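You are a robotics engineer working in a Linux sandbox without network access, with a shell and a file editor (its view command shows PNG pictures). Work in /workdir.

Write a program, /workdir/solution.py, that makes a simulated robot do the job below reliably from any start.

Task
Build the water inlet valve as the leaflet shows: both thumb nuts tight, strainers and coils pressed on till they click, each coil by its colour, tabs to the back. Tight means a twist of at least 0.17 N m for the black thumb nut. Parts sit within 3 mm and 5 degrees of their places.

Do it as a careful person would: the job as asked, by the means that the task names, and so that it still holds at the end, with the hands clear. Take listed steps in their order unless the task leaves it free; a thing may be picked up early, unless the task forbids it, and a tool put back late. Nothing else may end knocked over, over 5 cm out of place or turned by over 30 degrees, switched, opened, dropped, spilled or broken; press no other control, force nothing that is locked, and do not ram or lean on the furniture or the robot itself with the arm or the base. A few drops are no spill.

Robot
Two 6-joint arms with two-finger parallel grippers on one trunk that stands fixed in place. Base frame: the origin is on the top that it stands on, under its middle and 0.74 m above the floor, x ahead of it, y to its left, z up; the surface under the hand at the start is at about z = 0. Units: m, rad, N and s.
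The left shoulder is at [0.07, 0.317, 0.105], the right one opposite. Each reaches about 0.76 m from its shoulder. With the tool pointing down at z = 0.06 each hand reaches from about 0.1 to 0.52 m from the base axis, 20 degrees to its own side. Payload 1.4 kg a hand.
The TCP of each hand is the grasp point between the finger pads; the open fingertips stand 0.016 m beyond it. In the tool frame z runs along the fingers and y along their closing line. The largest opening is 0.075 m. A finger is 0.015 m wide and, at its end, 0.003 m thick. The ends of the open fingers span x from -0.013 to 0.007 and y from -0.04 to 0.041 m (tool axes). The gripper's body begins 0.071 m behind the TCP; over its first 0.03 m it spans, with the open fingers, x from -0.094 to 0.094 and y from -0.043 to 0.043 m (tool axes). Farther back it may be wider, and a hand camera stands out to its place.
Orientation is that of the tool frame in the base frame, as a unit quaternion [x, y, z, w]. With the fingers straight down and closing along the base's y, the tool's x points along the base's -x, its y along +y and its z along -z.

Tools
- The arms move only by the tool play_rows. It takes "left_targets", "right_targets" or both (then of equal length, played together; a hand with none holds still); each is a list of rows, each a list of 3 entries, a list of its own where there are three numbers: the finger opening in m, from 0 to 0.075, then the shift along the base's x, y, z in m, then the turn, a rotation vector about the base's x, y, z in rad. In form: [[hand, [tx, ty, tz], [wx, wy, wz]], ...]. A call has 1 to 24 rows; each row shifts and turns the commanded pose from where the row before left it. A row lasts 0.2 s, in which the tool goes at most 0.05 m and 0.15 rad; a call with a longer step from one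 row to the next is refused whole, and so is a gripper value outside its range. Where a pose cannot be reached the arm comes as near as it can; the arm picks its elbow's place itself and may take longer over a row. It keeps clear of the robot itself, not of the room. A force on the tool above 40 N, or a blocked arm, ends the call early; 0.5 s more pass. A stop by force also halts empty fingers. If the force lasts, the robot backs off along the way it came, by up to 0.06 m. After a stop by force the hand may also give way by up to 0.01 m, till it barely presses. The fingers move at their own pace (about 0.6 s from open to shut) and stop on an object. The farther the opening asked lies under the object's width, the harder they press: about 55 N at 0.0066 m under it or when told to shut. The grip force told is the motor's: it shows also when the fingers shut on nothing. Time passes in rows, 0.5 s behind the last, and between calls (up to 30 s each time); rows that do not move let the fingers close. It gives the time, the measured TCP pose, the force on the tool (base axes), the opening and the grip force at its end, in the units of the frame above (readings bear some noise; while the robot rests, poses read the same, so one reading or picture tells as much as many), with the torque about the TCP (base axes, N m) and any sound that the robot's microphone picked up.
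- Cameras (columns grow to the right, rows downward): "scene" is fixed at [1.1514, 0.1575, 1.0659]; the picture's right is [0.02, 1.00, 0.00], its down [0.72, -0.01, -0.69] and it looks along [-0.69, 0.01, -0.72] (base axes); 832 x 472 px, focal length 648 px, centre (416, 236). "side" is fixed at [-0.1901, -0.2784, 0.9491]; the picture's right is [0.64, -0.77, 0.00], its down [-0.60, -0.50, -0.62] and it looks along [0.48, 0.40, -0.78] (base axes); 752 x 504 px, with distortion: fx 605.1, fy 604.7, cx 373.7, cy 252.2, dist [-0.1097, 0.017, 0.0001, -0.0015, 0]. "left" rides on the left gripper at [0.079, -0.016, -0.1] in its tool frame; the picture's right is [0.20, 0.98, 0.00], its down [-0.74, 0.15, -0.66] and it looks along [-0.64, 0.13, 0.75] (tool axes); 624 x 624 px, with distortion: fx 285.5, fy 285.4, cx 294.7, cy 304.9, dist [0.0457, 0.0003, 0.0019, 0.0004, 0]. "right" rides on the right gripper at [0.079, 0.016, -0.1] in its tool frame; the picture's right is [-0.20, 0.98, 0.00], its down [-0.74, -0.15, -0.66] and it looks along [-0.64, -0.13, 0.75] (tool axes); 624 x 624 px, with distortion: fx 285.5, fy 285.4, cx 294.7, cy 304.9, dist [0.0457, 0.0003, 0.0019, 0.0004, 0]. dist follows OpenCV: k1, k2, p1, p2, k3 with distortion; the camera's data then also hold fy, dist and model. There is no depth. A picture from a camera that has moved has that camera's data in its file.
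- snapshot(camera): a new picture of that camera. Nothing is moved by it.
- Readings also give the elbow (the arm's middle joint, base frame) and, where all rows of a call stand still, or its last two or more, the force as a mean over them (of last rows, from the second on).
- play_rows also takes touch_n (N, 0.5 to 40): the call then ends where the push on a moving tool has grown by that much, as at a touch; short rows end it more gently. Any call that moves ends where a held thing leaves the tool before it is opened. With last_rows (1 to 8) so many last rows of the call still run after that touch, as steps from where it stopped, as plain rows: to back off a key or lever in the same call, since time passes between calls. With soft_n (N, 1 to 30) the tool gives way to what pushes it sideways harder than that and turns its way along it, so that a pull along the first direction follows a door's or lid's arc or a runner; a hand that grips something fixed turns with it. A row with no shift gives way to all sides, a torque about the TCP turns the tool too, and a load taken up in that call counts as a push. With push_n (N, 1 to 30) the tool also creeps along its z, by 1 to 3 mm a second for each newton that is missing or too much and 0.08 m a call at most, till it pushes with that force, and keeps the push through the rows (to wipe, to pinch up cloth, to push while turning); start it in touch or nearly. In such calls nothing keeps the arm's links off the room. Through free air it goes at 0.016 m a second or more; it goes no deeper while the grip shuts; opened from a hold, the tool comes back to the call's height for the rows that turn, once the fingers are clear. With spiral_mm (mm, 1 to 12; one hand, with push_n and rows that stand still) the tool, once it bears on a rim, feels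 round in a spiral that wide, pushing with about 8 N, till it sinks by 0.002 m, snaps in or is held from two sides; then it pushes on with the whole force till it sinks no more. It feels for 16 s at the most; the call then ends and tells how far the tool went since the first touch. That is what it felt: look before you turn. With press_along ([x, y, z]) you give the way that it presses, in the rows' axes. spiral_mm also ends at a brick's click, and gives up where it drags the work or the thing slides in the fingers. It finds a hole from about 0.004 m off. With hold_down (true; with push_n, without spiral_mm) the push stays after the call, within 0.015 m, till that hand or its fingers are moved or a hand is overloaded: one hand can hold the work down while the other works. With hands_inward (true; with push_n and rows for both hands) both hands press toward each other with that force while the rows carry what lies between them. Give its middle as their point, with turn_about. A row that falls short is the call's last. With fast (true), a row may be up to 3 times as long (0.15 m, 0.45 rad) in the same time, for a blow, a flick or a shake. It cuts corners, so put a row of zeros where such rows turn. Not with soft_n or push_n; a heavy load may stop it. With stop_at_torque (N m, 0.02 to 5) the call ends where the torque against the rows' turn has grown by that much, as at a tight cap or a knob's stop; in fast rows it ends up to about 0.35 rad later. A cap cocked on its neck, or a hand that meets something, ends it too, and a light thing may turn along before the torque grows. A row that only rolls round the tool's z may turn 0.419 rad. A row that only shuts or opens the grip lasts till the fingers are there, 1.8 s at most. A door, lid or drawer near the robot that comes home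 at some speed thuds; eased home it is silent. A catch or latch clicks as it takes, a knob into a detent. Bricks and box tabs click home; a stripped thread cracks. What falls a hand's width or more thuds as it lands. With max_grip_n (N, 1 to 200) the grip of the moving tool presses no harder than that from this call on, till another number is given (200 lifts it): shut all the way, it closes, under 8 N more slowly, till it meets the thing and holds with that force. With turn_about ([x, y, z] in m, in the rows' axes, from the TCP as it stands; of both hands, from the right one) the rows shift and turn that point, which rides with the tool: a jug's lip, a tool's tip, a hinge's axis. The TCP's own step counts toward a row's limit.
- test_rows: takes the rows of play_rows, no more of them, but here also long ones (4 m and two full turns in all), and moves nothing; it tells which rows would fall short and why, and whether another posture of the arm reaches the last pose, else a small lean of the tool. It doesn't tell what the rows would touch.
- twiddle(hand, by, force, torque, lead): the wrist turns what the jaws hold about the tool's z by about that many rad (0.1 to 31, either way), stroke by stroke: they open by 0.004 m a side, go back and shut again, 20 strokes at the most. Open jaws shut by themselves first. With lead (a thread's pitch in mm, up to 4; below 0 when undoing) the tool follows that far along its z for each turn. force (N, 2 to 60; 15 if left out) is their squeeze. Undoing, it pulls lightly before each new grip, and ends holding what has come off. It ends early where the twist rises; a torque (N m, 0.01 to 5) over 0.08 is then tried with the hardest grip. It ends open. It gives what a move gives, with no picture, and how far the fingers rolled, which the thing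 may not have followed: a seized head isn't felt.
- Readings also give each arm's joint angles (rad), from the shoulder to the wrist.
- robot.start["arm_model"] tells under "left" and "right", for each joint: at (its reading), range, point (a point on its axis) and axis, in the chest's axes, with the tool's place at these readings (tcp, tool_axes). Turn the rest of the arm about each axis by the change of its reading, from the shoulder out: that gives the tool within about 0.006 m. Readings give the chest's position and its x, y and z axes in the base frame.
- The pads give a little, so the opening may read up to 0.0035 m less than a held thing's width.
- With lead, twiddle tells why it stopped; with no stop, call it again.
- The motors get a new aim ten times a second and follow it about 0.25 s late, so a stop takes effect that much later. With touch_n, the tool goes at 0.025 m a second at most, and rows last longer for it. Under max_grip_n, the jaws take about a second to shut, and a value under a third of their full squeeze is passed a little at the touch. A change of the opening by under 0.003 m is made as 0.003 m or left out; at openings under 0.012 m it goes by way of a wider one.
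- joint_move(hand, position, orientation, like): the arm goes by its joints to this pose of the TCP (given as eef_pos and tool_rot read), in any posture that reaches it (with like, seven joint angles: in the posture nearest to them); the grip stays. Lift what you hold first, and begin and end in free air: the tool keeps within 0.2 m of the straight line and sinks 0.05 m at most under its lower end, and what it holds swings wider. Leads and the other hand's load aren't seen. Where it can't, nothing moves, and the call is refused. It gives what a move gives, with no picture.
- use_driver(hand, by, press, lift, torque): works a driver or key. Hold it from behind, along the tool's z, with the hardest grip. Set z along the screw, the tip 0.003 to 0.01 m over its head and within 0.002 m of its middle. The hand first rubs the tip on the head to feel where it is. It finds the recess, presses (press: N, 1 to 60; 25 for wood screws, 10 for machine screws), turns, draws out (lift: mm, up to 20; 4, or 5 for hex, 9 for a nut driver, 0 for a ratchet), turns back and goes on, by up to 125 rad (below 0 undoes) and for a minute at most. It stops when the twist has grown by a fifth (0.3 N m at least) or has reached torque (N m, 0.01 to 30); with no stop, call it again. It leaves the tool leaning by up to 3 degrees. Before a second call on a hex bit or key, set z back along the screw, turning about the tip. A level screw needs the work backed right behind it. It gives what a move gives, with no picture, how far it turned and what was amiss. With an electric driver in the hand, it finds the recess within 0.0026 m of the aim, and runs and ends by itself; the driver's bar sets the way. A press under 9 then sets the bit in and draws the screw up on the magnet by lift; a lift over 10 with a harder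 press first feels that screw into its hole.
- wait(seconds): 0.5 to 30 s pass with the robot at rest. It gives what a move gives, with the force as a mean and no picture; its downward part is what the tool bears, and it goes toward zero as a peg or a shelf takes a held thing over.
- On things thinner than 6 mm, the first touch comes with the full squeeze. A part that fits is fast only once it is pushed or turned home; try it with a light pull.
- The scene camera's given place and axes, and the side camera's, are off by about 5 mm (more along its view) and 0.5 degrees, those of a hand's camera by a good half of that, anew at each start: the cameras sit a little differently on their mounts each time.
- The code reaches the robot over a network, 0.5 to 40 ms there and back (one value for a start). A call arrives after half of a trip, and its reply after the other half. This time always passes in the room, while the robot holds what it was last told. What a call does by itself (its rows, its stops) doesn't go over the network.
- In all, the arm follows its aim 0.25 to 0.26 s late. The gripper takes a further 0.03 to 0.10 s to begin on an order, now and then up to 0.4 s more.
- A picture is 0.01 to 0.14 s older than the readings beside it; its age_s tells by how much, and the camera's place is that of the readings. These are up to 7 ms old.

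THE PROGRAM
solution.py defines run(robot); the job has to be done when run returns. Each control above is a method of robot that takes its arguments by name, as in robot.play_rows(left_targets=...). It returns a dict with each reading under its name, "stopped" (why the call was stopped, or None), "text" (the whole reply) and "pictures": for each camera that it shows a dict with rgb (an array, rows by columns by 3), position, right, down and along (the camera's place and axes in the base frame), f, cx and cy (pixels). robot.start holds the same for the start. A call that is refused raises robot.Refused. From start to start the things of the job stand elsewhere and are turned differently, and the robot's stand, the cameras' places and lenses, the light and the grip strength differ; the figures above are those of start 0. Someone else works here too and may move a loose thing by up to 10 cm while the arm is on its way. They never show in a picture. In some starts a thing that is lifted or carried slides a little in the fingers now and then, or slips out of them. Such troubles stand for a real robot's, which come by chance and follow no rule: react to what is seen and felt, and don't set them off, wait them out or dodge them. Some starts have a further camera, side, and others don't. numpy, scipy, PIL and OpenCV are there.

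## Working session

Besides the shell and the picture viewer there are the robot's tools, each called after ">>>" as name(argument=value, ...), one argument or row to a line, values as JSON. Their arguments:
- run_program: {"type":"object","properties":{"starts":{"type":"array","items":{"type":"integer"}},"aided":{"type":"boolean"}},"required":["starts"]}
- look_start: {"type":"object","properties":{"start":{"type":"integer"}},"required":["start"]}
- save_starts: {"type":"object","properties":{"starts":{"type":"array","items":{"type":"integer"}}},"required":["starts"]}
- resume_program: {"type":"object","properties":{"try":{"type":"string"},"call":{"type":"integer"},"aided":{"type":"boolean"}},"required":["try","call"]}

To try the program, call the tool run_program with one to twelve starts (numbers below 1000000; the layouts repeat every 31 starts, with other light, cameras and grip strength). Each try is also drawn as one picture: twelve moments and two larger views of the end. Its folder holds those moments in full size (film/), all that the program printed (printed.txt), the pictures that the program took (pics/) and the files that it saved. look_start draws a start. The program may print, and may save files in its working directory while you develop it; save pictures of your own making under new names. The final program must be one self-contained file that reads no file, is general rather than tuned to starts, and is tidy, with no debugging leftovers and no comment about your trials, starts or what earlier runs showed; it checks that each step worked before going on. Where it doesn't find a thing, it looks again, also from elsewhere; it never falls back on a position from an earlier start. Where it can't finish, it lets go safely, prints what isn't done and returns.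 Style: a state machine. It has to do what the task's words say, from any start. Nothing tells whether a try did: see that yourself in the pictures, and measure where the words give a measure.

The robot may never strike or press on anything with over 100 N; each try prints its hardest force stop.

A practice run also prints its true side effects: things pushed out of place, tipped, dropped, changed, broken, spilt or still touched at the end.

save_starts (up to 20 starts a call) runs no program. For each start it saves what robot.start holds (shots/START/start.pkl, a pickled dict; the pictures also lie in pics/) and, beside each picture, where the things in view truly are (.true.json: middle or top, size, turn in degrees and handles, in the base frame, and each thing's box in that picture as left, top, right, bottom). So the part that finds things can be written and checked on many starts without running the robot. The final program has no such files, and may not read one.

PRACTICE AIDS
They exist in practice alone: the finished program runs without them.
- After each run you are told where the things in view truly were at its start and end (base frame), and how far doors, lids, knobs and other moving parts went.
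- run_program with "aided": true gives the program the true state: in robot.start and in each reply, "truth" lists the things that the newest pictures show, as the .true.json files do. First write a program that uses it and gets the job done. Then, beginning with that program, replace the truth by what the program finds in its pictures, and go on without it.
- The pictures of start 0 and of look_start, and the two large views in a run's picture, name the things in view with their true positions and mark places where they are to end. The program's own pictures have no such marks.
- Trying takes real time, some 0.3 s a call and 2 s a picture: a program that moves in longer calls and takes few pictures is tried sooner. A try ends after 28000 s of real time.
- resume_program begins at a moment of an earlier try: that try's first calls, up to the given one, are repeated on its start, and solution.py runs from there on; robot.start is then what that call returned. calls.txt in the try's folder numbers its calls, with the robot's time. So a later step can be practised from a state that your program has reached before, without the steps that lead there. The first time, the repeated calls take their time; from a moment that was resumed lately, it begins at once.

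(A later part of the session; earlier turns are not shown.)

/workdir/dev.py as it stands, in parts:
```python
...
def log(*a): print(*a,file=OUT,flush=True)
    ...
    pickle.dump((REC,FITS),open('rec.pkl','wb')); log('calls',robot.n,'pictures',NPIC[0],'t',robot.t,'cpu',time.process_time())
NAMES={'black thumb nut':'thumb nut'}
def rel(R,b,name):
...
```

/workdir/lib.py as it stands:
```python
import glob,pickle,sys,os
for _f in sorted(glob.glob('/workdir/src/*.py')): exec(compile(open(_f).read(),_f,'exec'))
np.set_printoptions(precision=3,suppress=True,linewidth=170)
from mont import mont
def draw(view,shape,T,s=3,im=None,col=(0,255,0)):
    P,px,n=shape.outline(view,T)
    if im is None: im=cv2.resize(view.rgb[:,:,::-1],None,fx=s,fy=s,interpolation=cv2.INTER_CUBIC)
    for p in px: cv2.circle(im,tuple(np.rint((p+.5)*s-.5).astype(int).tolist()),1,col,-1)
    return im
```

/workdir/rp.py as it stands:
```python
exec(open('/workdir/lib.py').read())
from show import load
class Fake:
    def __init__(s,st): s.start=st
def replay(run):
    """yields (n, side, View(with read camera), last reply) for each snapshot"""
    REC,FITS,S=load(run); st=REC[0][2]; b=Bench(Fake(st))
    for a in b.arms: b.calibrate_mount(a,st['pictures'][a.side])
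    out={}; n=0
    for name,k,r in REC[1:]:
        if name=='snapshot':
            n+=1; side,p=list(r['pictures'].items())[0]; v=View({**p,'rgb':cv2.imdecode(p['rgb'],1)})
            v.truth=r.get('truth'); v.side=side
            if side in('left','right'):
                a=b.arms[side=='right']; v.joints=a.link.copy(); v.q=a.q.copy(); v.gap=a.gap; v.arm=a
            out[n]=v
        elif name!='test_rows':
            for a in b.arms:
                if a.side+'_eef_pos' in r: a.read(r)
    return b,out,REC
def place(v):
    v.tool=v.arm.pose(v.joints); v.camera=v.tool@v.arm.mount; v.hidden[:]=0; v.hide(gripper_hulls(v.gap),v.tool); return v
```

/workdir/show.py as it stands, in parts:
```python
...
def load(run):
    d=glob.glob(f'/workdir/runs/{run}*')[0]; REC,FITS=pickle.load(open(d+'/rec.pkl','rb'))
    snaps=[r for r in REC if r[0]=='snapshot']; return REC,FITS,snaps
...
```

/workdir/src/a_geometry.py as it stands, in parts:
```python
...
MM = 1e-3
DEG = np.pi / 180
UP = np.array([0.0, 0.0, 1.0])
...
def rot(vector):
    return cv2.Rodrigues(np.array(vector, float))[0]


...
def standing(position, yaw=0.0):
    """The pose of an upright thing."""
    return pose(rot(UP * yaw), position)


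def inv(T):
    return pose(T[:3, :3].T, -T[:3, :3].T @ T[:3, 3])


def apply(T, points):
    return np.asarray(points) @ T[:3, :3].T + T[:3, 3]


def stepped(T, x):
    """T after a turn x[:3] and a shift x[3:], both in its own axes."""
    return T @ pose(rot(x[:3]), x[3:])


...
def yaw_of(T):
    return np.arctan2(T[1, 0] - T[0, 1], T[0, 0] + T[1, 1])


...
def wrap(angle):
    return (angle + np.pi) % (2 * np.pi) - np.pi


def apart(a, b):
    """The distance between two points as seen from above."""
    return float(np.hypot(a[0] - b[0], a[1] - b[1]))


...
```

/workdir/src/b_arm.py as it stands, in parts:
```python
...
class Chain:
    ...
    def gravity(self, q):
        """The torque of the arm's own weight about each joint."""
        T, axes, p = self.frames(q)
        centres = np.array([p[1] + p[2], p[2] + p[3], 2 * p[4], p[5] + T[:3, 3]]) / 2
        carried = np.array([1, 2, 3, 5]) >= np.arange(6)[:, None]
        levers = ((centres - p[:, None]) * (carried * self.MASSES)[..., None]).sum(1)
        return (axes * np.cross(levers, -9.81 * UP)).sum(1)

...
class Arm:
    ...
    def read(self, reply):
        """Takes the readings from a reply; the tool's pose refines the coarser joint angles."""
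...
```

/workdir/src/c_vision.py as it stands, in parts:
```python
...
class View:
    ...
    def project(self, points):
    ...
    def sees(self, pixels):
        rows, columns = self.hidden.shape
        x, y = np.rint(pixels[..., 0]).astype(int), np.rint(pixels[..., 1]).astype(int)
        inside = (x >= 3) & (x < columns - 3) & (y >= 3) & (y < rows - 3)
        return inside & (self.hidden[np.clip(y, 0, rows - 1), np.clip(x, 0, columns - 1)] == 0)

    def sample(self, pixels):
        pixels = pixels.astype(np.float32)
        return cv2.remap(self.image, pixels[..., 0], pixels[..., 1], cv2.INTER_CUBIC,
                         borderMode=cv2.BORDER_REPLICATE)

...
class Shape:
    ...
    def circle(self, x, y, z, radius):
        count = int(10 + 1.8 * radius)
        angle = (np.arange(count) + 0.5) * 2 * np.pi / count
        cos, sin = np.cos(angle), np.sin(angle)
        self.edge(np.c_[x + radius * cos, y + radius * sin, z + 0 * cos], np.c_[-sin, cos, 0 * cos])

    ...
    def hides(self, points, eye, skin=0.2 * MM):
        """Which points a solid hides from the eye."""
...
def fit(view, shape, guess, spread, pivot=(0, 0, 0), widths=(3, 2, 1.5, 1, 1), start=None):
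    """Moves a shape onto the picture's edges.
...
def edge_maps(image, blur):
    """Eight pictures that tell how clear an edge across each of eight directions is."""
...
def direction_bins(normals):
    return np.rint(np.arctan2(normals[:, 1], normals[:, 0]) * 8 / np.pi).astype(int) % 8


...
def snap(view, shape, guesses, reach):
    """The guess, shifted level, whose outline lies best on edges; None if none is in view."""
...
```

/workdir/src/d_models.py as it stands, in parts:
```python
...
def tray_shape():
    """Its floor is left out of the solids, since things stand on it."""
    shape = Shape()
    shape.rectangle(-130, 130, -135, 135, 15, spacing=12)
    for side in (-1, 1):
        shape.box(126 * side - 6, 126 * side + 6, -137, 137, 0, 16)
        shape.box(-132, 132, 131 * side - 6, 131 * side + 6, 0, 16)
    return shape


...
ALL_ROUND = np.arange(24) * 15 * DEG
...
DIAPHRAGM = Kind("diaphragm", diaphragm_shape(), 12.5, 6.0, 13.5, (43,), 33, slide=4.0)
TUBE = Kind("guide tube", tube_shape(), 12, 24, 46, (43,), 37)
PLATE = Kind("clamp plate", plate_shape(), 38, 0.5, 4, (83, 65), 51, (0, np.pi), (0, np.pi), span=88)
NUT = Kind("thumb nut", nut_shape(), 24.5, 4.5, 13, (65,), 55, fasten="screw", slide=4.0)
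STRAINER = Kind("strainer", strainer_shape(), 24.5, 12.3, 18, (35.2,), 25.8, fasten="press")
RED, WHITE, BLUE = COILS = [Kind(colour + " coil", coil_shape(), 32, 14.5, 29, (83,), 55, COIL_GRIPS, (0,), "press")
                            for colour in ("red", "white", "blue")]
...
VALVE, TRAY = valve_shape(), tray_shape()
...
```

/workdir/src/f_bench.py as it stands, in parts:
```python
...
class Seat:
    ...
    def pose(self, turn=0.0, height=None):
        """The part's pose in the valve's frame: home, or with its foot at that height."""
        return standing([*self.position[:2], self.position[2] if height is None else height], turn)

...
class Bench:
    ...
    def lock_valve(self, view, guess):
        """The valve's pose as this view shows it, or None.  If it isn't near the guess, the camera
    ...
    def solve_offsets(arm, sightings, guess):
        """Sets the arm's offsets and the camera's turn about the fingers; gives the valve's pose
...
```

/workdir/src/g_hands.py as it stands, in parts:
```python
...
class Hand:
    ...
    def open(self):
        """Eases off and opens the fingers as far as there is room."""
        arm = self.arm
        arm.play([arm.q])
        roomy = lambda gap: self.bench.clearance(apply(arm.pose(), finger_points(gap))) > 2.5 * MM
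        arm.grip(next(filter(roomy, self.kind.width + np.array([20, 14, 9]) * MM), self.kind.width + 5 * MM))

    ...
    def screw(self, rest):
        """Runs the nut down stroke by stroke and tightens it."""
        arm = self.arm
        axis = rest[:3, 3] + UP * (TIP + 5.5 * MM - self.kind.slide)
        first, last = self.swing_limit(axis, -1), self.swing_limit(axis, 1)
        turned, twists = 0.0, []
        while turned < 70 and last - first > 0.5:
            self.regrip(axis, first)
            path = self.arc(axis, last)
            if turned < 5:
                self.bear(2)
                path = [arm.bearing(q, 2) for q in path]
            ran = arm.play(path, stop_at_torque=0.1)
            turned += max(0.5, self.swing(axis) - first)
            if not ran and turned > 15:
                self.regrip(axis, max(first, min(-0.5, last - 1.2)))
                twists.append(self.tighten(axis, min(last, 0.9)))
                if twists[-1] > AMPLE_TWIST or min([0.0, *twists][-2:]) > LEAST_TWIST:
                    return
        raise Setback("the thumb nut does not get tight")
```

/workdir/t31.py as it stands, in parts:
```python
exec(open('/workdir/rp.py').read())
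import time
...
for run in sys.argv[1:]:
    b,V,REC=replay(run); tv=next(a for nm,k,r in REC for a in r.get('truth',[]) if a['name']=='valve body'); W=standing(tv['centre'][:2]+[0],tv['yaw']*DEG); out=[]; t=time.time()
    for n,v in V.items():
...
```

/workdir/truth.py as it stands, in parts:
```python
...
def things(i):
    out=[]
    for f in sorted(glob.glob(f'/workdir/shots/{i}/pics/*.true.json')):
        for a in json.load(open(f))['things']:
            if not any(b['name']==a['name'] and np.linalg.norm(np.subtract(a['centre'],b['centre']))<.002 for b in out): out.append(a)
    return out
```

```bash
cd /workdir; cat > src/e_search.py <<'E'


# ------------------------------------------------------------------------------ finding things

TABLE = np.array([[-0.02, -0.76], [0.465, 0.76]])  # where things may stand; the leaflet is beyond it


class Overhead:
    """A view's edges, redrawn as from straight above with a pixel to the millimetre."""

    LEVEL, HALF = 15 * MM, 300

    def __init__(self, view):
        self.view, self.eye = view, view.camera[:3, 3]
        grid = np.mgrid[-self.HALF:self.HALF, -self.HALF:self.HALF, 0:1][..., 0].transpose(1, 2, 0) * MM
        points = grid + [*self.eye[:2], self.LEVEL]
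        pixels = view.project(points)
        seen = view.sees(pixels) & ((points - self.eye) @ view.camera[:3, 2] > 0.05)
        seen = cv2.erode(seen.astype(np.float32), np.ones((3, 3)))
        self.maps = [edges * seen for edges in edge_maps(view.sample(pixels), 0.9)] + [seen]

    def layer(self, height, corner, size, cell):
        """The edge maps, and last what is seen at all, on a level grid at that height."""
        gain = (self.eye[2] - self.LEVEL) / (self.eye[2] - height) / MM
        row, column = (corner - self.eye[:2]) * gain + self.HALF
        warp = np.array([[cell * gain, 0, column], [0, cell * gain, row]])
        spread = np.ones((2 * int(cell / MM / 1.5) + 1,) * 2)
        return np.array([cv2.warpAffine(cv2.dilate(image, spread), warp, (int(size[1]), int(size[0])),
                                        flags=cv2.INTER_LINEAR | cv2.WARP_INVERSE_MAP) for image in self.maps])


def seek(overheads, shape, yaws, cell, floor=0.0, least=0.0, count=12):
    """Where the edges that a shape shows from above lie best on those seen: (score, pose), the best first."""
    shown = ~shape.hides(shape.points, UP)
    points, tangents = shape.points[shown], shape.tangents[shown]
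    eyes = np.array([overhead.eye[:2] for overhead in overheads])
    corner = np.maximum(eyes.min(0) - 0.27, TABLE[0])
    rows, columns = size = ((np.minimum(eyes.max(0) + 0.27, TABLE[1]) - corner) / cell).astype(int)
    pad = int(np.linalg.norm(points[:, :2], axis=1).max() / cell) + 2
    heights = np.round(points[:, 2] / cell) * cell
    layers = {}
    for height in set(heights):
        total = sum(overhead.layer(height + floor, corner - pad * cell, size + 2 * pad, cell) for overhead in overheads)
        layers[height] = total[:8] / np.maximum(total[8], 1)
    votes = np.zeros((len(yaws), rows, columns), np.float32)
    for vote, yaw in zip(votes, yaws):
        turn = rot(UP * yaw).T
        steps = np.rint((points @ turn)[:, :2] / cell).astype(int) + pad
        for (i, j), k, height in zip(steps, direction_bins((tangents @ turn)[:, :2] * [1, -1]), heights):
            vote += layers[height][k, i:i + rows, j:j + columns]
    best, found = votes.max(0) / len(points), []
    while len(found) < count and best.max() > least:
        i, j = np.unravel_index(best.argmax(), best.shape)
        found.append((best[i, j], standing([*(corner + cell * np.array([i, j])), floor], yaws[votes[:, i, j].argmax()])))
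        cv2.circle(best, (int(j), int(i)), max(pad, int(0.02 / cell)), 0, -1)
    return found
E
cat > sv.py <<'E'
exec(open('/workdir/rp.py').read())
import time
NAMES={'black thumb nut':'thumb nut'}
def survey(run):
    """calibrated bench, survey views, truth (in the bench's frame)"""
    b,V,REC=replay(run); FITS=load(run)[1]
    T=[]
    for v in V.values(): place(v)
    # survey views: those before the first calibration picture (side switches l->r->builder)
    sides=[v.side for v in V.values()]; first=next(n for n,nm,px,q in FITS if nm=='valve' and n>0); 
    if sum(1 for n,nm,px,q in FITS if nm=='valve' and n==first)>0 and 'own' in open(glob.glob(f'/workdir/runs/{run}*')[0]+'/log.txt').read()[:0]: pass
    import re; m=re.search(r'SURVEYED (\d+)',open(glob.glob(f'/workdir/runs/{run}*')[0]+'/log.txt').read()); ns=int(m.group(1)) if m else first-1
    for n in range(ns,0,-1):
        for a in V[n].truth or []:
            if not any(c['name']==a['name'] and apart(a['centre'],c['centre'])<.003 for c in T): T.append(a)
    if not T:
        from truth import things; T=things(int(run.split('start')[1])%31)
    tv=next(a for a in T if a['name']=='valve body'); W=standing(tv['centre'][:2]+[0],tv['yaw']*DEG)
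    raw=[V[n] for n in range(1,ns+1)]
    def calibrate():
        b.valve=None
        for arm in sorted(b.arms,key=lambda a:apart(a.base,W[:3,3])):
            S=[]; g=W
            for n in range(ns+1,ns+12):
                v=V.get(n)
                if v is None or v.arm is not arm or v.gap<.07: continue
                place(v); seen=b.lock_valve(v,g)
                if seen is not None: S.append((v.joints+arm.FLEX*arm.chain.gravity(v.joints),inv(v.camera)@seen)); g,_=b.solve_offsets(arm,S,seen)
            arm.stand=W@inv(g)@arm.stand
        b.valve=W
        for v in raw: place(v)
    return b,raw,T,W,calibrate
E
cat > t32.py <<'E'
exec(open('/workdir/sv.py').read())
for run in sys.argv[1:]:
    b,views,T,W,cal=survey(run); t=time.time(); O=[Overhead(v) for v in views]; t1=time.time()
    C=sorted([(s,P,o) for o in O for s,P in seek([o],VALVE,np.arange(72)*5*DEG,4*MM,count=1)],key=lambda c:-c[0])
    print(run,len(views),'t',round(t1-t,1),round(time.time()-t1,1),[(round(float(s),2),int(apart(P[:3,3],W[:3,3])*1e3),int(wrap(yaw_of(P)-yaw_of(W))/DEG)) for s,P,o in C[:8]])
    cal(); O=[Overhead(v) for v in views]; t=time.time()
    print(' trays',[(round(float(s),2),np.round(P[:2,3]*1e3).tolist(),round(yaw_of(P)/DEG)) for s,P in seek(O,TRAY,np.arange(90)*2*DEG,2.5*MM,count=3)],[(a['centre'],a['yaw'],a['size']) for a in T if 'tray' in a['name']],round(time.time()-t,1)); t=time.time()
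    print(' plate',[(round(float(s),2),np.round(P[:2,3]*1e3).tolist(),round(yaw_of(P)/DEG)) for s,P in seek(O,PLATE.shape,np.arange(90)*2*DEG,2*MM,.016,count=3)],[(a['centre'],a['yaw']) for a in T if 'plate' in a['name']],round(time.time()-t,1))
    for kind in(DIAPHRAGM,TUBE,NUT,STRAINER,RED):
        t=time.time(); C=[(s,P) for o in O for s,P in seek([o],kind.shape,[0],MM,.003,.1)]
        mine=[a for a in T if NAMES.get(a['name'],a['name'])==kind.name or(kind is RED and ' coil' in a['name'])]
        tr=[sorted([round(float(s),2) for s,P in C if apart(P[:3,3],a['centre'])<.011],reverse=True)[:3] for a in mine]
        rest=sorted([round(float(s),2) for s,P in C if all(apart(P[:3,3],a['centre'])>.03 for a in T if a['size'][0]<.1) and np.abs(apply(inv(W),P[:3,3])[:2]/[.12,.065]).max()>1],reverse=True)
        print('  ',kind.name,tr,'others',rest[:6],len(C),round(time.time()-t,1))
E
python t32.py 017_start31 017_start40 017_start42 017_start46
```

```text
017_start31 24 t 1.1 5.7 [(0.55, 4, 1), (0.52, 6, 1), (0.44, 4, 1), (0.23, 299, -103), (0.23, 328, -103), (0.22, 292, 76), (0.22, 287, 81), (0.21, 234, 22)]Traceback (most recent call last):
  File "/workdir/t32.py", line 7, in <module>
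    print(' trays',[(round(float(s),2),np.round(P[:2,3]*1e3).tolist(),round(yaw_of(P)/DEG)) for s,P in seek(O,TRAY,np.arange(90)*2*DEG,2.5*MM,count=3)],[(a['centre'],a['yaw'],a['size']) for a in T if 'tray' in a['name']],round(time.time()-t,1)); t=time.time()
                                                                                                       ~~~~^^^^^^^^^^^^^^^^^^^^^^^^^^^^^^^^^^^^^^^^^^^
  File "/workdir/src/e_search.py", line 39, in seek
    pad = int(np.linalg.norm(points[:, :2], axis=1).max() / cell) + 2
              ~~~~~~~~~~~~~~~~~~~~~~~~~~~~~~~~~~~~~~~~~^^
    return umr_maximum(a, axis, None, out, keepdims, initial, where)
ValueError: zero-size array to reduction operation maximum which has no identity
```

```bash
cd /workdir; sed -i 's/-137, 137, 0, 16)/-137, 137, 0, 15)/; s/131 \* side + 6, 0, 16)/131 * side + 6, 0, 15)/' src/d_models.py; python t32.py 017_start31 017_start40 017_start42 017_start46
```

```text
017_start31 24 t 1.1 5.7 [(0.55, 4, 1), (0.52, 6, 1), (0.44, 4, 1), (0.23, 299, -103), (0.23, 328, -103), (0.22, 292, 76), (0.22, 287, 81), (0.21, 234, 22)]
 trays [(0.46, [322.0, -103.0], 92), (0.42, [335.0, 462.0], 90), (0.31, [345.0, 200.0], 0)] [([0.334, 0.46, 0.007], -90.0, [0.26, 0.27, 0.014]), ([0.329, -0.101, 0.008], -89.0, [0.26, 0.27, 0.016])] 0.4
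 plate [(0.42, [348.0, -100.0], 92), (0.28, [346.0, 162.0], 16), (0.21, [352.0, -214.0], 2)] [([0.349, -0.1, 0.018], -89.0)] 1.2
   diaphragm [[0.54, 0.54, 0.48], [0.47, 0.47, 0.47], [0.51, 0.48, 0.47]] others [0.47, 0.24, 0.24, 0.23, 0.22, 0.22] 268 0.8
   guide tube [[0.25, 0.24, 0.22], [0.26, 0.26, 0.21], [0.36, 0.3, 0.3]] others [0.23, 0.23, 0.22, 0.22, 0.21, 0.21] 234 0.9
   thumb nut [[0.43, 0.43, 0.4], [0.44, 0.44, 0.41]] others [0.23, 0.22, 0.22, 0.22, 0.21, 0.21] 274 0.4
   strainer [[0.43, 0.38, 0.37], [0.48, 0.42, 0.35]] others [0.25, 0.25, 0.24, 0.24, 0.24, 0.23] 267 0.5
   red coil [[0.4, 0.4, 0.4], [0.39, 0.38, 0.26], [0.39, 0.38, 0.38]] others [0.19, 0.19, 0.19, 0.19, 0.17, 0.17] 188 1.9
017_start40 20 t 0.7 4.6 [(0.42, 14, -2), (0.29, 24, -2), (0.28, 21, -2), (0.25, 16, -2), (0.22, 60, -178), (0.22, 27, -2), (0.2, 20, 2), (0.2, 650, -2)]
 trays [(0.45, [280.0, 213.0], 90), (0.31, [277.0, -348.0], 90), (0.27, [295.0, -47.0], 90)] [([0.284, -0.35, 0.008], -90.0, [0.26, 0.27, 0.016]), ([0.284, 0.21, 0.007], -90.0, [0.26, 0.27, 0.014])] 0.4
 plate [(0.47, [300.0, -352.0], 90), (0.3, [408.0, 630.0], 0), (0.27, [302.0, 632.0], 178)] [([0.304, -0.35, 0.018], -90.0)] 1.2
   diaphragm [[0.49, 0.48, 0.44], [0.52, 0.49, 0.49], [0.51, 0.46, 0.39]] others [0.28, 0.26, 0.25, 0.24, 0.24, 0.23] 212 0.7
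   guide tube [[0.31, 0.3, 0.25], [0.32, 0.32, 0.17], [0.36, 0.33, 0.32]] others [0.26, 0.25, 0.25, 0.24, 0.23, 0.22] 208 0.8
   thumb nut [[0.39, 0.38, 0.35], [0.39, 0.36, 0.34]] others [0.24, 0.24, 0.23, 0.22, 0.22, 0.22] 213 0.4
   strainer [[0.41, 0.39, 0.28], [0.43, 0.37, 0.37]] others [0.25, 0.24, 0.24, 0.23, 0.23, 0.23] 213 0.4
   red coil [[0.34, 0.28], [0.37, 0.29, 0.21], [0.39, 0.37, 0.37]] others [0.21, 0.2, 0.2, 0.2, 0.2, 0.19] 193 1.6
017_start42 23 t 0.8 5.3 [(0.51, 10, 0), (0.47, 10, 0), (0.33, 13, 0), (0.24, 45, -154), (0.23, 265, -109), (0.23, 50, 145), (0.2, 247, 20), (0.19, 309, -109)]
 trays [(0.43, [335.0, 462.0], 88), (0.42, [330.0, -105.0], 0), (0.32, [348.0, 162.0], 0)] [([0.334, 0.46, 0.007], -90.0, [0.26, 0.27, 0.014]), ([0.334, -0.1, 0.008], -90.0, [0.26, 0.27, 0.016])] 0.4
 plate [(0.47, [354.0, -104.0], 90), (0.31, [224.0, 240.0], 24), (0.2, [188.0, 140.0], 24)] [([0.354, -0.1, 0.018], -90.0)] 1.3
   diaphragm [[0.46, 0.44, 0.41], [0.48, 0.44, 0.44], [0.51, 0.46, 0.25]] others [0.45, 0.26, 0.24, 0.24, 0.23, 0.23] 265 0.8
   guide tube [[0.25, 0.23, 0.2], [0.3, 0.29, 0.28], [0.35, 0.31, 0.27]] others [0.24, 0.22, 0.22, 0.22, 0.21, 0.21] 234 1.0
   thumb nut [[0.43, 0.43, 0.35], [0.43, 0.42, 0.38]] others [0.26, 0.25, 0.24, 0.23, 0.23, 0.22] 266 0.5
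   strainer [[0.43, 0.37, 0.37], [0.42, 0.41, 0.36]] others [0.25, 0.25, 0.23, 0.23, 0.23, 0.23] 270 0.5
   red coil [[0.4, 0.34, 0.34], [0.38, 0.36, 0.22], [0.39, 0.39, 0.32]] others [0.19, 0.19, 0.18, 0.18, 0.17, 0.17] 202 2.0
017_start46 21 t 0.8 4.9 [(0.44, 15, -1), (0.33, 13, -1), (0.27, 11, -1), (0.23, 660, -157), (0.23, 673, -157), (0.2, 201, 22), (0.2, 685, -157), (0.19, 298, 93)]
 trays [(0.41, [282.0, 220.0], 0), (0.34, [280.0, -355.0], 90), (0.28, [298.0, -42.0], 90)] [([0.284, 0.21, 0.007], -90.0, [0.26, 0.27, 0.014]), ([0.284, -0.35, 0.008], -90.0, [0.26, 0.27, 0.016])] 0.4
 plate [(0.54, [304.0, -350.0], 90), (0.29, [372.0, 624.0], 0), (0.29, [264.0, 610.0], 0)] [([0.304, -0.35, 0.018], -90.0)] 1.2
   diaphragm [[0.54, 0.51, 0.46], [0.46, 0.42, 0.42], [0.51, 0.48, 0.47]] others [0.23, 0.23, 0.23, 0.23, 0.23, 0.23] 232 0.7
   guide tube [[0.29, 0.28, 0.25], [0.31, 0.3, 0.29], [0.35, 0.32, 0.31]] others [0.25, 0.24, 0.23, 0.23, 0.22, 0.22] 228 0.9
   thumb nut [[0.39, 0.39, 0.39], [0.4, 0.39, 0.39]] others [0.24, 0.24, 0.24, 0.24, 0.23, 0.23] 237 0.5
   strainer [[0.43, 0.43, 0.42], [0.46, 0.44, 0.42]] others [0.24, 0.23, 0.23, 0.22, 0.22, 0.22] 239 0.5
   red coil [[0.36, 0.36, 0.29], [0.32, 0.26, 0.11], [0.36, 0.36, 0.36]] others [0.24, 0.22, 0.22, 0.2, 0.2, 0.2] 212 1.6
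```

```bash
cd /workdir; cat > t33.py <<'E'
exec(open('/workdir/sv.py').read())
ims=[]
for run in sys.argv[1:]:
    b,views,T,W,cal=survey(run); cal(); O=[Overhead(v) for v in views]
    P=np.mgrid[-.02:.5:.001,-.76:.76:.001,.015:1][...,0].transpose(1,2,0); acc=np.zeros(P.shape,np.float32); best=np.full(P.shape[:2],9.)
    for v in views:
        px=v.project(P); ok=v.sees(px)&((P-v.camera[:3,3])@v.camera[:3,2]>.05); d=np.linalg.norm((P-v.camera[:3,3])[...,:2],axis=2); m=ok&(d<best); acc[m]=v.sample(px)[m]; best[m]=d[m]
    im=np.ascontiguousarray(acc.clip(0,255).astype(np.uint8)[...,::-1])
    for o in O:
        for s,Q in seek([o],DIAPHRAGM.shape,[0],MM,.003,.33):
            cv2.circle(im,(int((Q[1,3]+.76)*1e3),int((Q[0,3]+.02)*1e3)),20,(0,0,255),1)
    for a in T:
        if 'tray' in a['name']:
            c=apply(standing(a['centre'],a['yaw']*DEG),np.array([[1,1,0],[1,-1,0],[-1,-1,0],[-1,1,0]])*np.array(a['size'])/2); cv2.polylines(im,[np.rint((c[:,[1,0]]+[.76,.02])*1e3).astype(np.int32)],True,(0,255,0))
    ims.append(im)
cv2.imwrite('v/s.png',np.vstack(ims))
E
python t33.py 017_start31 017_start40
```

```text
(no output)
```

View /workdir/v/s.png

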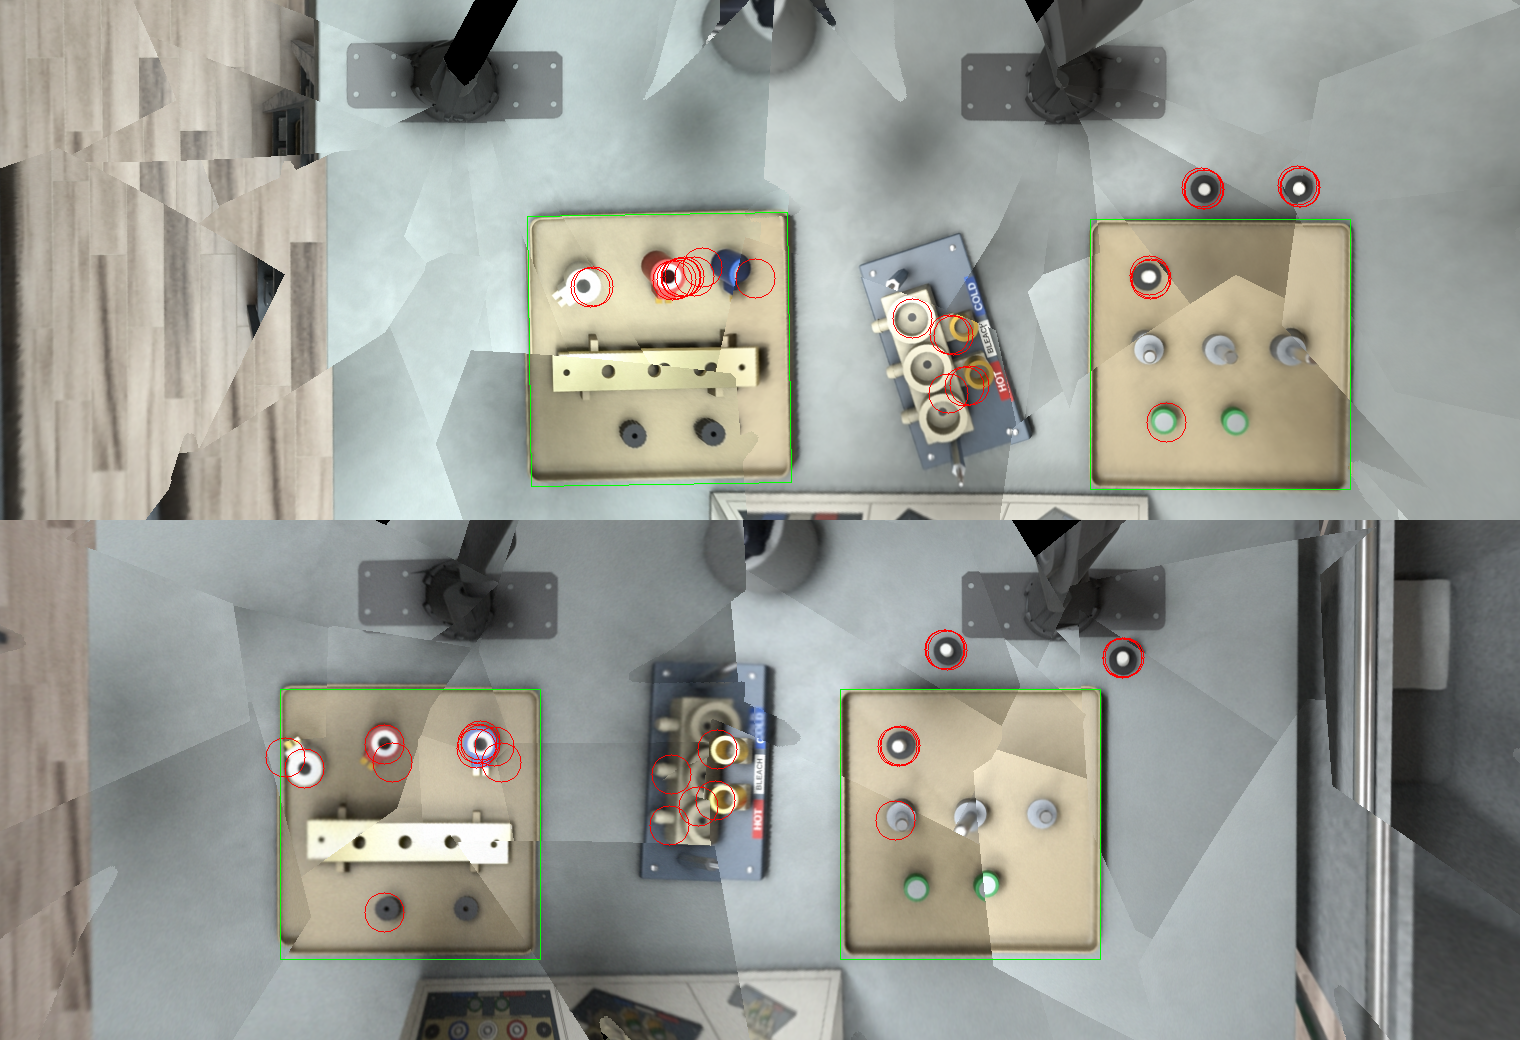

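```bash
cd /workdir; cat > t34.py <<'E'
exec(open('/workdir/sv.py').read())
RINGS={'diaphragm':[(13.5,2.5),(3.1,11)],'guide tube':[(13.9,11),(13.9,13)],'thumb nut':[(13,7.5),(13,.6)],'strainer':[(17.5,10.8),(17.9,4)],'red coil':[(28.7,14),(29,9),(29,2.5)]}
def ring(view,shape,T,z,r):
    a=np.arange(24)*15*DEG; P=np.c_[r*np.cos(a),r*np.sin(a),z+0*a]*MM; px=view.project(apply(T,P)); ok=view.sees(px)&~shape.hides(P,apply(inv(T),view.camera[:3,3]))
    return np.median(view.sample(px[None])[0][ok],0) if ok.any() else np.zeros(3)
rows=[]
for run in sys.argv[1:]:
    b,views,T,W,cal=survey(run); cal(); O=[Overhead(v) for v in views]; t=time.time()
    for kind in(DIAPHRAGM,TUBE,NUT,STRAINER,RED):
        for o in O:
            for s,P in seek([o],kind.shape,[0],MM,.003,.16):
                if np.abs(apply(inv(W),P[:3,3])[:2]/[.115,.06]).max()<1: continue
                v=o.view; G=[P] if kind is not RED else [stepped(P,[0,0,a,0,0,0]) for a in ALL_ROUND]
                G=snap(v,kind.shape,G,3)
                if G is None: continue
                f=fit(v,kind.shape,G,[.7*DEG,.7*DEG,10*DEG if kind is RED else 1e-4,3*MM,3*MM,2*MM],widths=(2,1.5,1,1))
                near=min(T,key=lambda a:apart(a['centre'],f.pose[:3,3])); d=apart(near['centre'],f.pose[:3,3]); nm=NAMES.get(near['name'],near['name'])
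                true=d<.013 and(nm==kind.name or(kind is RED and nm.endswith(' coil')))
                full=len(kind.shape.points)
                rows.append((run,kind.name,true,nm if d<.05 else '-',s,f.quality,f.count,[ring(v,kind.shape,f.pose,*r) for r in RINGS[kind.name]+[(0,23)]],wrap(yaw_of(f.pose)-near['yaw']*DEG)/DEG,f.pose[:3,3]))
    print(run,time.time()-t)
pickle.dump(rows,open('det.pkl','wb'))
E
python t34.py 017_start31 017_start40 017_start42 017_start46; cat > t35.py <<'E'
import pickle,numpy as np
np.set_printoptions(precision=2,suppress=True,linewidth=200)
rows=pickle.load(open('det.pkl','rb'))
for k in('diaphragm','guide tube','thumb nut','strainer','red coil'):
    Tr=[r for r in rows if r[1]==k and r[2]]; F=sorted([r for r in rows if r[1]==k and not r[2]],key=lambda r:-r[5])
    print('==',k,len(Tr),len(F),'true q',np.percentile([r[5] for r in Tr],[0,10,50,100]),'n',np.percentile([r[6] for r in Tr],[0,10,50,100]))
    for r in Tr[::len(Tr)//(6 if k!='red coil' else 12)]+F[:5]: print('  ',r[2],r[3],'s %.2f q %.2f n %d'%r[4:7],*[c.astype(int) for c in r[7]],'%.0f'%r[8] if k=='red coil' else '')
E
python t35.py
```

```text
017_start31 9.638357877731323
017_start40 8.270780086517334
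017_start42 8.195399761199951
017_start46 8.650367975234985
== diaphragm 44 431 true q [0.75 0.81 0.85 0.95] n [26.  70.8 91.  93. ]
   True diaphragm s 0.47 q 0.91 n 91 [254 254 254] [66 66 67] [153 160 158] 
   True diaphragm s 0.47 q 0.85 n 91 [246 245 242] [72 72 72] [179 167 140] 
   True diaphragm s 0.49 q 0.85 n 92 [254 254 254] [85 87 90] [187 197 201] 
   True diaphragm s 0.25 q 0.88 n 58 [237 253 254] [ 87  97 101] [202 208 182] 
   True diaphragm s 0.44 q 0.89 n 91 [218 234 233] [49 54 56] [146 146 122] 
   True diaphragm s 0.54 q 0.95 n 91 [219 225 227] [52 54 57] [157 151 137] 
   True diaphragm s 0.46 q 0.83 n 91 [232 234 235] [62 65 70] [156 169 175] 
   False guide tube s 0.32 q 0.75 n 91 [164 167 169] [202 208 209] [202 188 154] 
   False guide tube s 0.28 q 0.73 n 92 [111 108 100] [147 151 158] [173 165 145] 
   False guide tube s 0.30 q 0.73 n 91 [108 107 104] [159 163 172] [175 170 155] 
   False guide tube s 0.25 q 0.72 n 92 [ 99 100  98] [146 153 164] [151 147 134] 
   False guide tube s 0.27 q 0.68 n 91 [168 170 172] [188 195 203] [207 195 168] 
== guide tube 45 318 true q [0.4  0.71 0.8  0.89] n [ 55.   89.8 121.  123. ]
   True guide tube s 0.22 q 0.80 n 107 [163 167 171] [167 173 176] [168 157 129] 
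   True guide tube s 0.26 q 0.75 n 121 [182 189 193] [187 193 197] [189 175 143] 
   True guide tube s 0.32 q 0.80 n 122 [156 162 169] [163 169 173] [168 160 141] 
   True guide tube s 0.36 q 0.85 n 122 [201 208 217] [206 215 223] [202 191 165] 
   True guide tube s 0.30 q 0.84 n 119 [173 190 203] [170 193 204] [168 170 147] 
   True guide tube s 0.29 q 0.77 n 121 [142 152 165] [145 154 167] [156 148 127] 
   True guide tube s 0.25 q 0.71 n 123 [119 127 136] [122 130 139] [131 126 111] 
   False seal tray s 0.29 q 0.85 n 120 [169 190 200] [160 170 177] [167 170 154] 
   False seal tray s 0.28 q 0.83 n 121 [161 181 193] [165 183 193] [170 171 143] 
   False seal tray s 0.23 q 0.77 n 121 [127 139 147] [132 144 148] [134 135 114] 
   False diaphragm s 0.51 q 0.76 n 98 [56 57 57] [56 57 57] [135 140 138] 
   False diaphragm s 0.44 q 0.73 n 118 [75 77 77] [76 77 77] [171 178 176] 
== thumb nut 32 467 true q [0.46 0.82 0.88 0.96] n [45.  58.5 67.  68. ]
   True thumb nut s 0.40 q 0.96 n 66 [93 96 97] [13 14 15] [215 203 171] 
   True thumb nut s 0.43 q 0.92 n 68 [90 96 98] [15 18 21] [221 213 177] 
   True thumb nut s 0.39 q 0.82 n 68 [90 93 96] [11  9 11] [190 181 158] 
   True thumb nut s 0.25 q 0.84 n 45 [112 116 118] [10 11 11] [190 182 157] 
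   True thumb nut s 0.38 q 0.92 n 67 [111 110 107] [14 14 13] [190 172 140] 
   True thumb nut s 0.39 q 0.92 n 68 [ 94  97 104] [8 8 8] [173 164 147] 
   True thumb nut s 0.39 q 0.92 n 67 [87 89 95] [12 12 12] [176 166 146] 
   False strainer s 0.34 q 0.69 n 67 [148 159 168] [147 156 166] [145 139 121] 
   False strainer s 0.32 q 0.69 n 67 [143 158 163] [147 156 165] [154 146 125] 
   False strainer s 0.28 q 0.69 n 68 [149 176 173] [156 173 182] [174 179 148] 
   False white coil s 0.40 q 0.69 n 67 [134 132 128] [54 51 46] [151 136 112] 
   False strainer s 0.32 q 0.69 n 68 [177 205 207] [179 198 205] [162 164 139] 
== strainer 29 442 true q [0.83 0.84 0.89 0.94] n [43.  65.6 81.  82. ]
   True strainer s 0.35 q 0.83 n 82 [148 202 160] [221 229 230] [211 198 162] 
   True strainer s 0.42 q 0.92 n 82 [ 80 168 100] [167 171 171] [181 170 138] 
   True strainer s 0.19 q 0.90 n 43 [120 174 136] [203 211 218] [163 157 136] 
   True strainer s 0.37 q 0.89 n 81 [121 173 135] [200 208 214] [172 163 140] 
   True strainer s 0.43 q 0.93 n 81 [ 88 157 109] [178 201 208] [154 163 133] 
   True strainer s 0.36 q 0.88 n 81 [ 67 153  94] [134 148 152] [143 143 115] 
   True strainer s 0.43 q 0.90 n 80 [ 65 136  86] [148 157 167] [145 139 120] 
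   True strainer s 0.42 q 0.88 n 81 [113 194 143] [204 215 224] [191 185 163] 
   False blue coil s 0.45 q 0.65 n 78 [252 254 254] [71 71 76] [156 149 137] 
   False blue coil s 0.39 q 0.65 n 78 [244 240 240] [82 82 88] [162 156 148] 
   False thumb nut s 0.29 q 0.65 n 81 [ 97  98 101] [ 92  94 100] [170 161 145] 
   False blue coil s 0.46 q 0.65 n 76 [241 242 246] [73 73 73] [145 142 130] 
   False thumb nut s 0.34 q 0.65 n 81 [93 96 91] [87 92 95] [215 206 171] 
== red coil 46 168 true q [0.25 0.67 0.86 0.96] n [ 90. 121. 151. 158.]
   True blue coil s 0.36 q 0.90 n 114 [ 98 145 234] [235 238 239] [10 16 39] [177 165 141] -124
   True white coil s 0.38 q 0.84 n 155 [227 234 225] [157 163 161] [43 44 39] [101  96  76] 0
   True blue coil s 0.26 q 0.87 n 135 [ 90 138 222] [173 182 187] [ 9 25 59] [187 180 150] 68
   True white coil s 0.26 q 0.62 n 152 [254 254 254] [254 254 254] [72 74 69] [168 162 135] -1
   True blue coil s 0.16 q 0.25 n 141 [168 180 169] [121 136 152] [ 79 122 207] [205 198 166] 87
   True blue coil s 0.33 q 0.86 n 149 [ 70 103 177] [157 162 167] [ 5 13 36] [142 134 111] -1
   True red coil s 0.34 q 0.81 n 156 [169  90  90] [237 240 242] [52 44 39] [134 124 106] 0
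   True white coil s 0.37 q 0.80 n 139 [253 253 252] [181 186 189] [68 69 65] [170 160 140] -1
   True blue coil s 0.39 q 0.82 n 156 [139 164 232] [254 254 253] [60 62 64] [157 149 130] -0
   True white coil s 0.38 q 0.80 n 152 [252 248 236] [150 147 143] [56 54 48] [134 118  91] -1
   True red coil s 0.34 q 0.91 n 153 [198  81  74] [166 157 155] [37  4  3] [150 133 106] -1
   True blue coil s 0.39 q 0.93 n 151 [ 94 142 235] [198 197 198] [10 24 58] [198 181 153] -1
   True blue coil s 0.27 q 0.88 n 106 [ 73 111 197] [167 172 183] [ 4 15 42] [152 143 125] 65
   True red coil s 0.29 q 0.96 n 90 [193  82  80] [181 185 194] [36  5  4] [146 135 114] 0
   True white coil s 0.26 q 0.84 n 93 [233 230 229] [170 173 177] [60 61 60] [147 139 121] 70
   True blue coil s 0.35 q 0.85 n 152 [142 167 229] [244 239 238] [89 88 89] [163 161 149] -0
   False guide tube s 0.20 q 0.38 n 107 [167 158 136] [193 198 202] [139 143 146] [191 178 147] -150
   False thumb nut s 0.19 q 0.38 n 132 [134 129 107] [53 51 43] [90 96 99] [224 218 176] 42
   False thumb nut s 0.16 q 0.37 n 133 [121 114  96] [51 49 42] [84 85 87] [220 208 175] -63
   False diaphragm s 0.21 q 0.37 n 76 [160 164 150] [68 78 81] [254 254 254] [196 200 176] -22
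   False thumb nut s 0.20 q 0.37 n 133 [147 142 116] [60 61 53] [ 96 102 105] [234 228 185] 32
```

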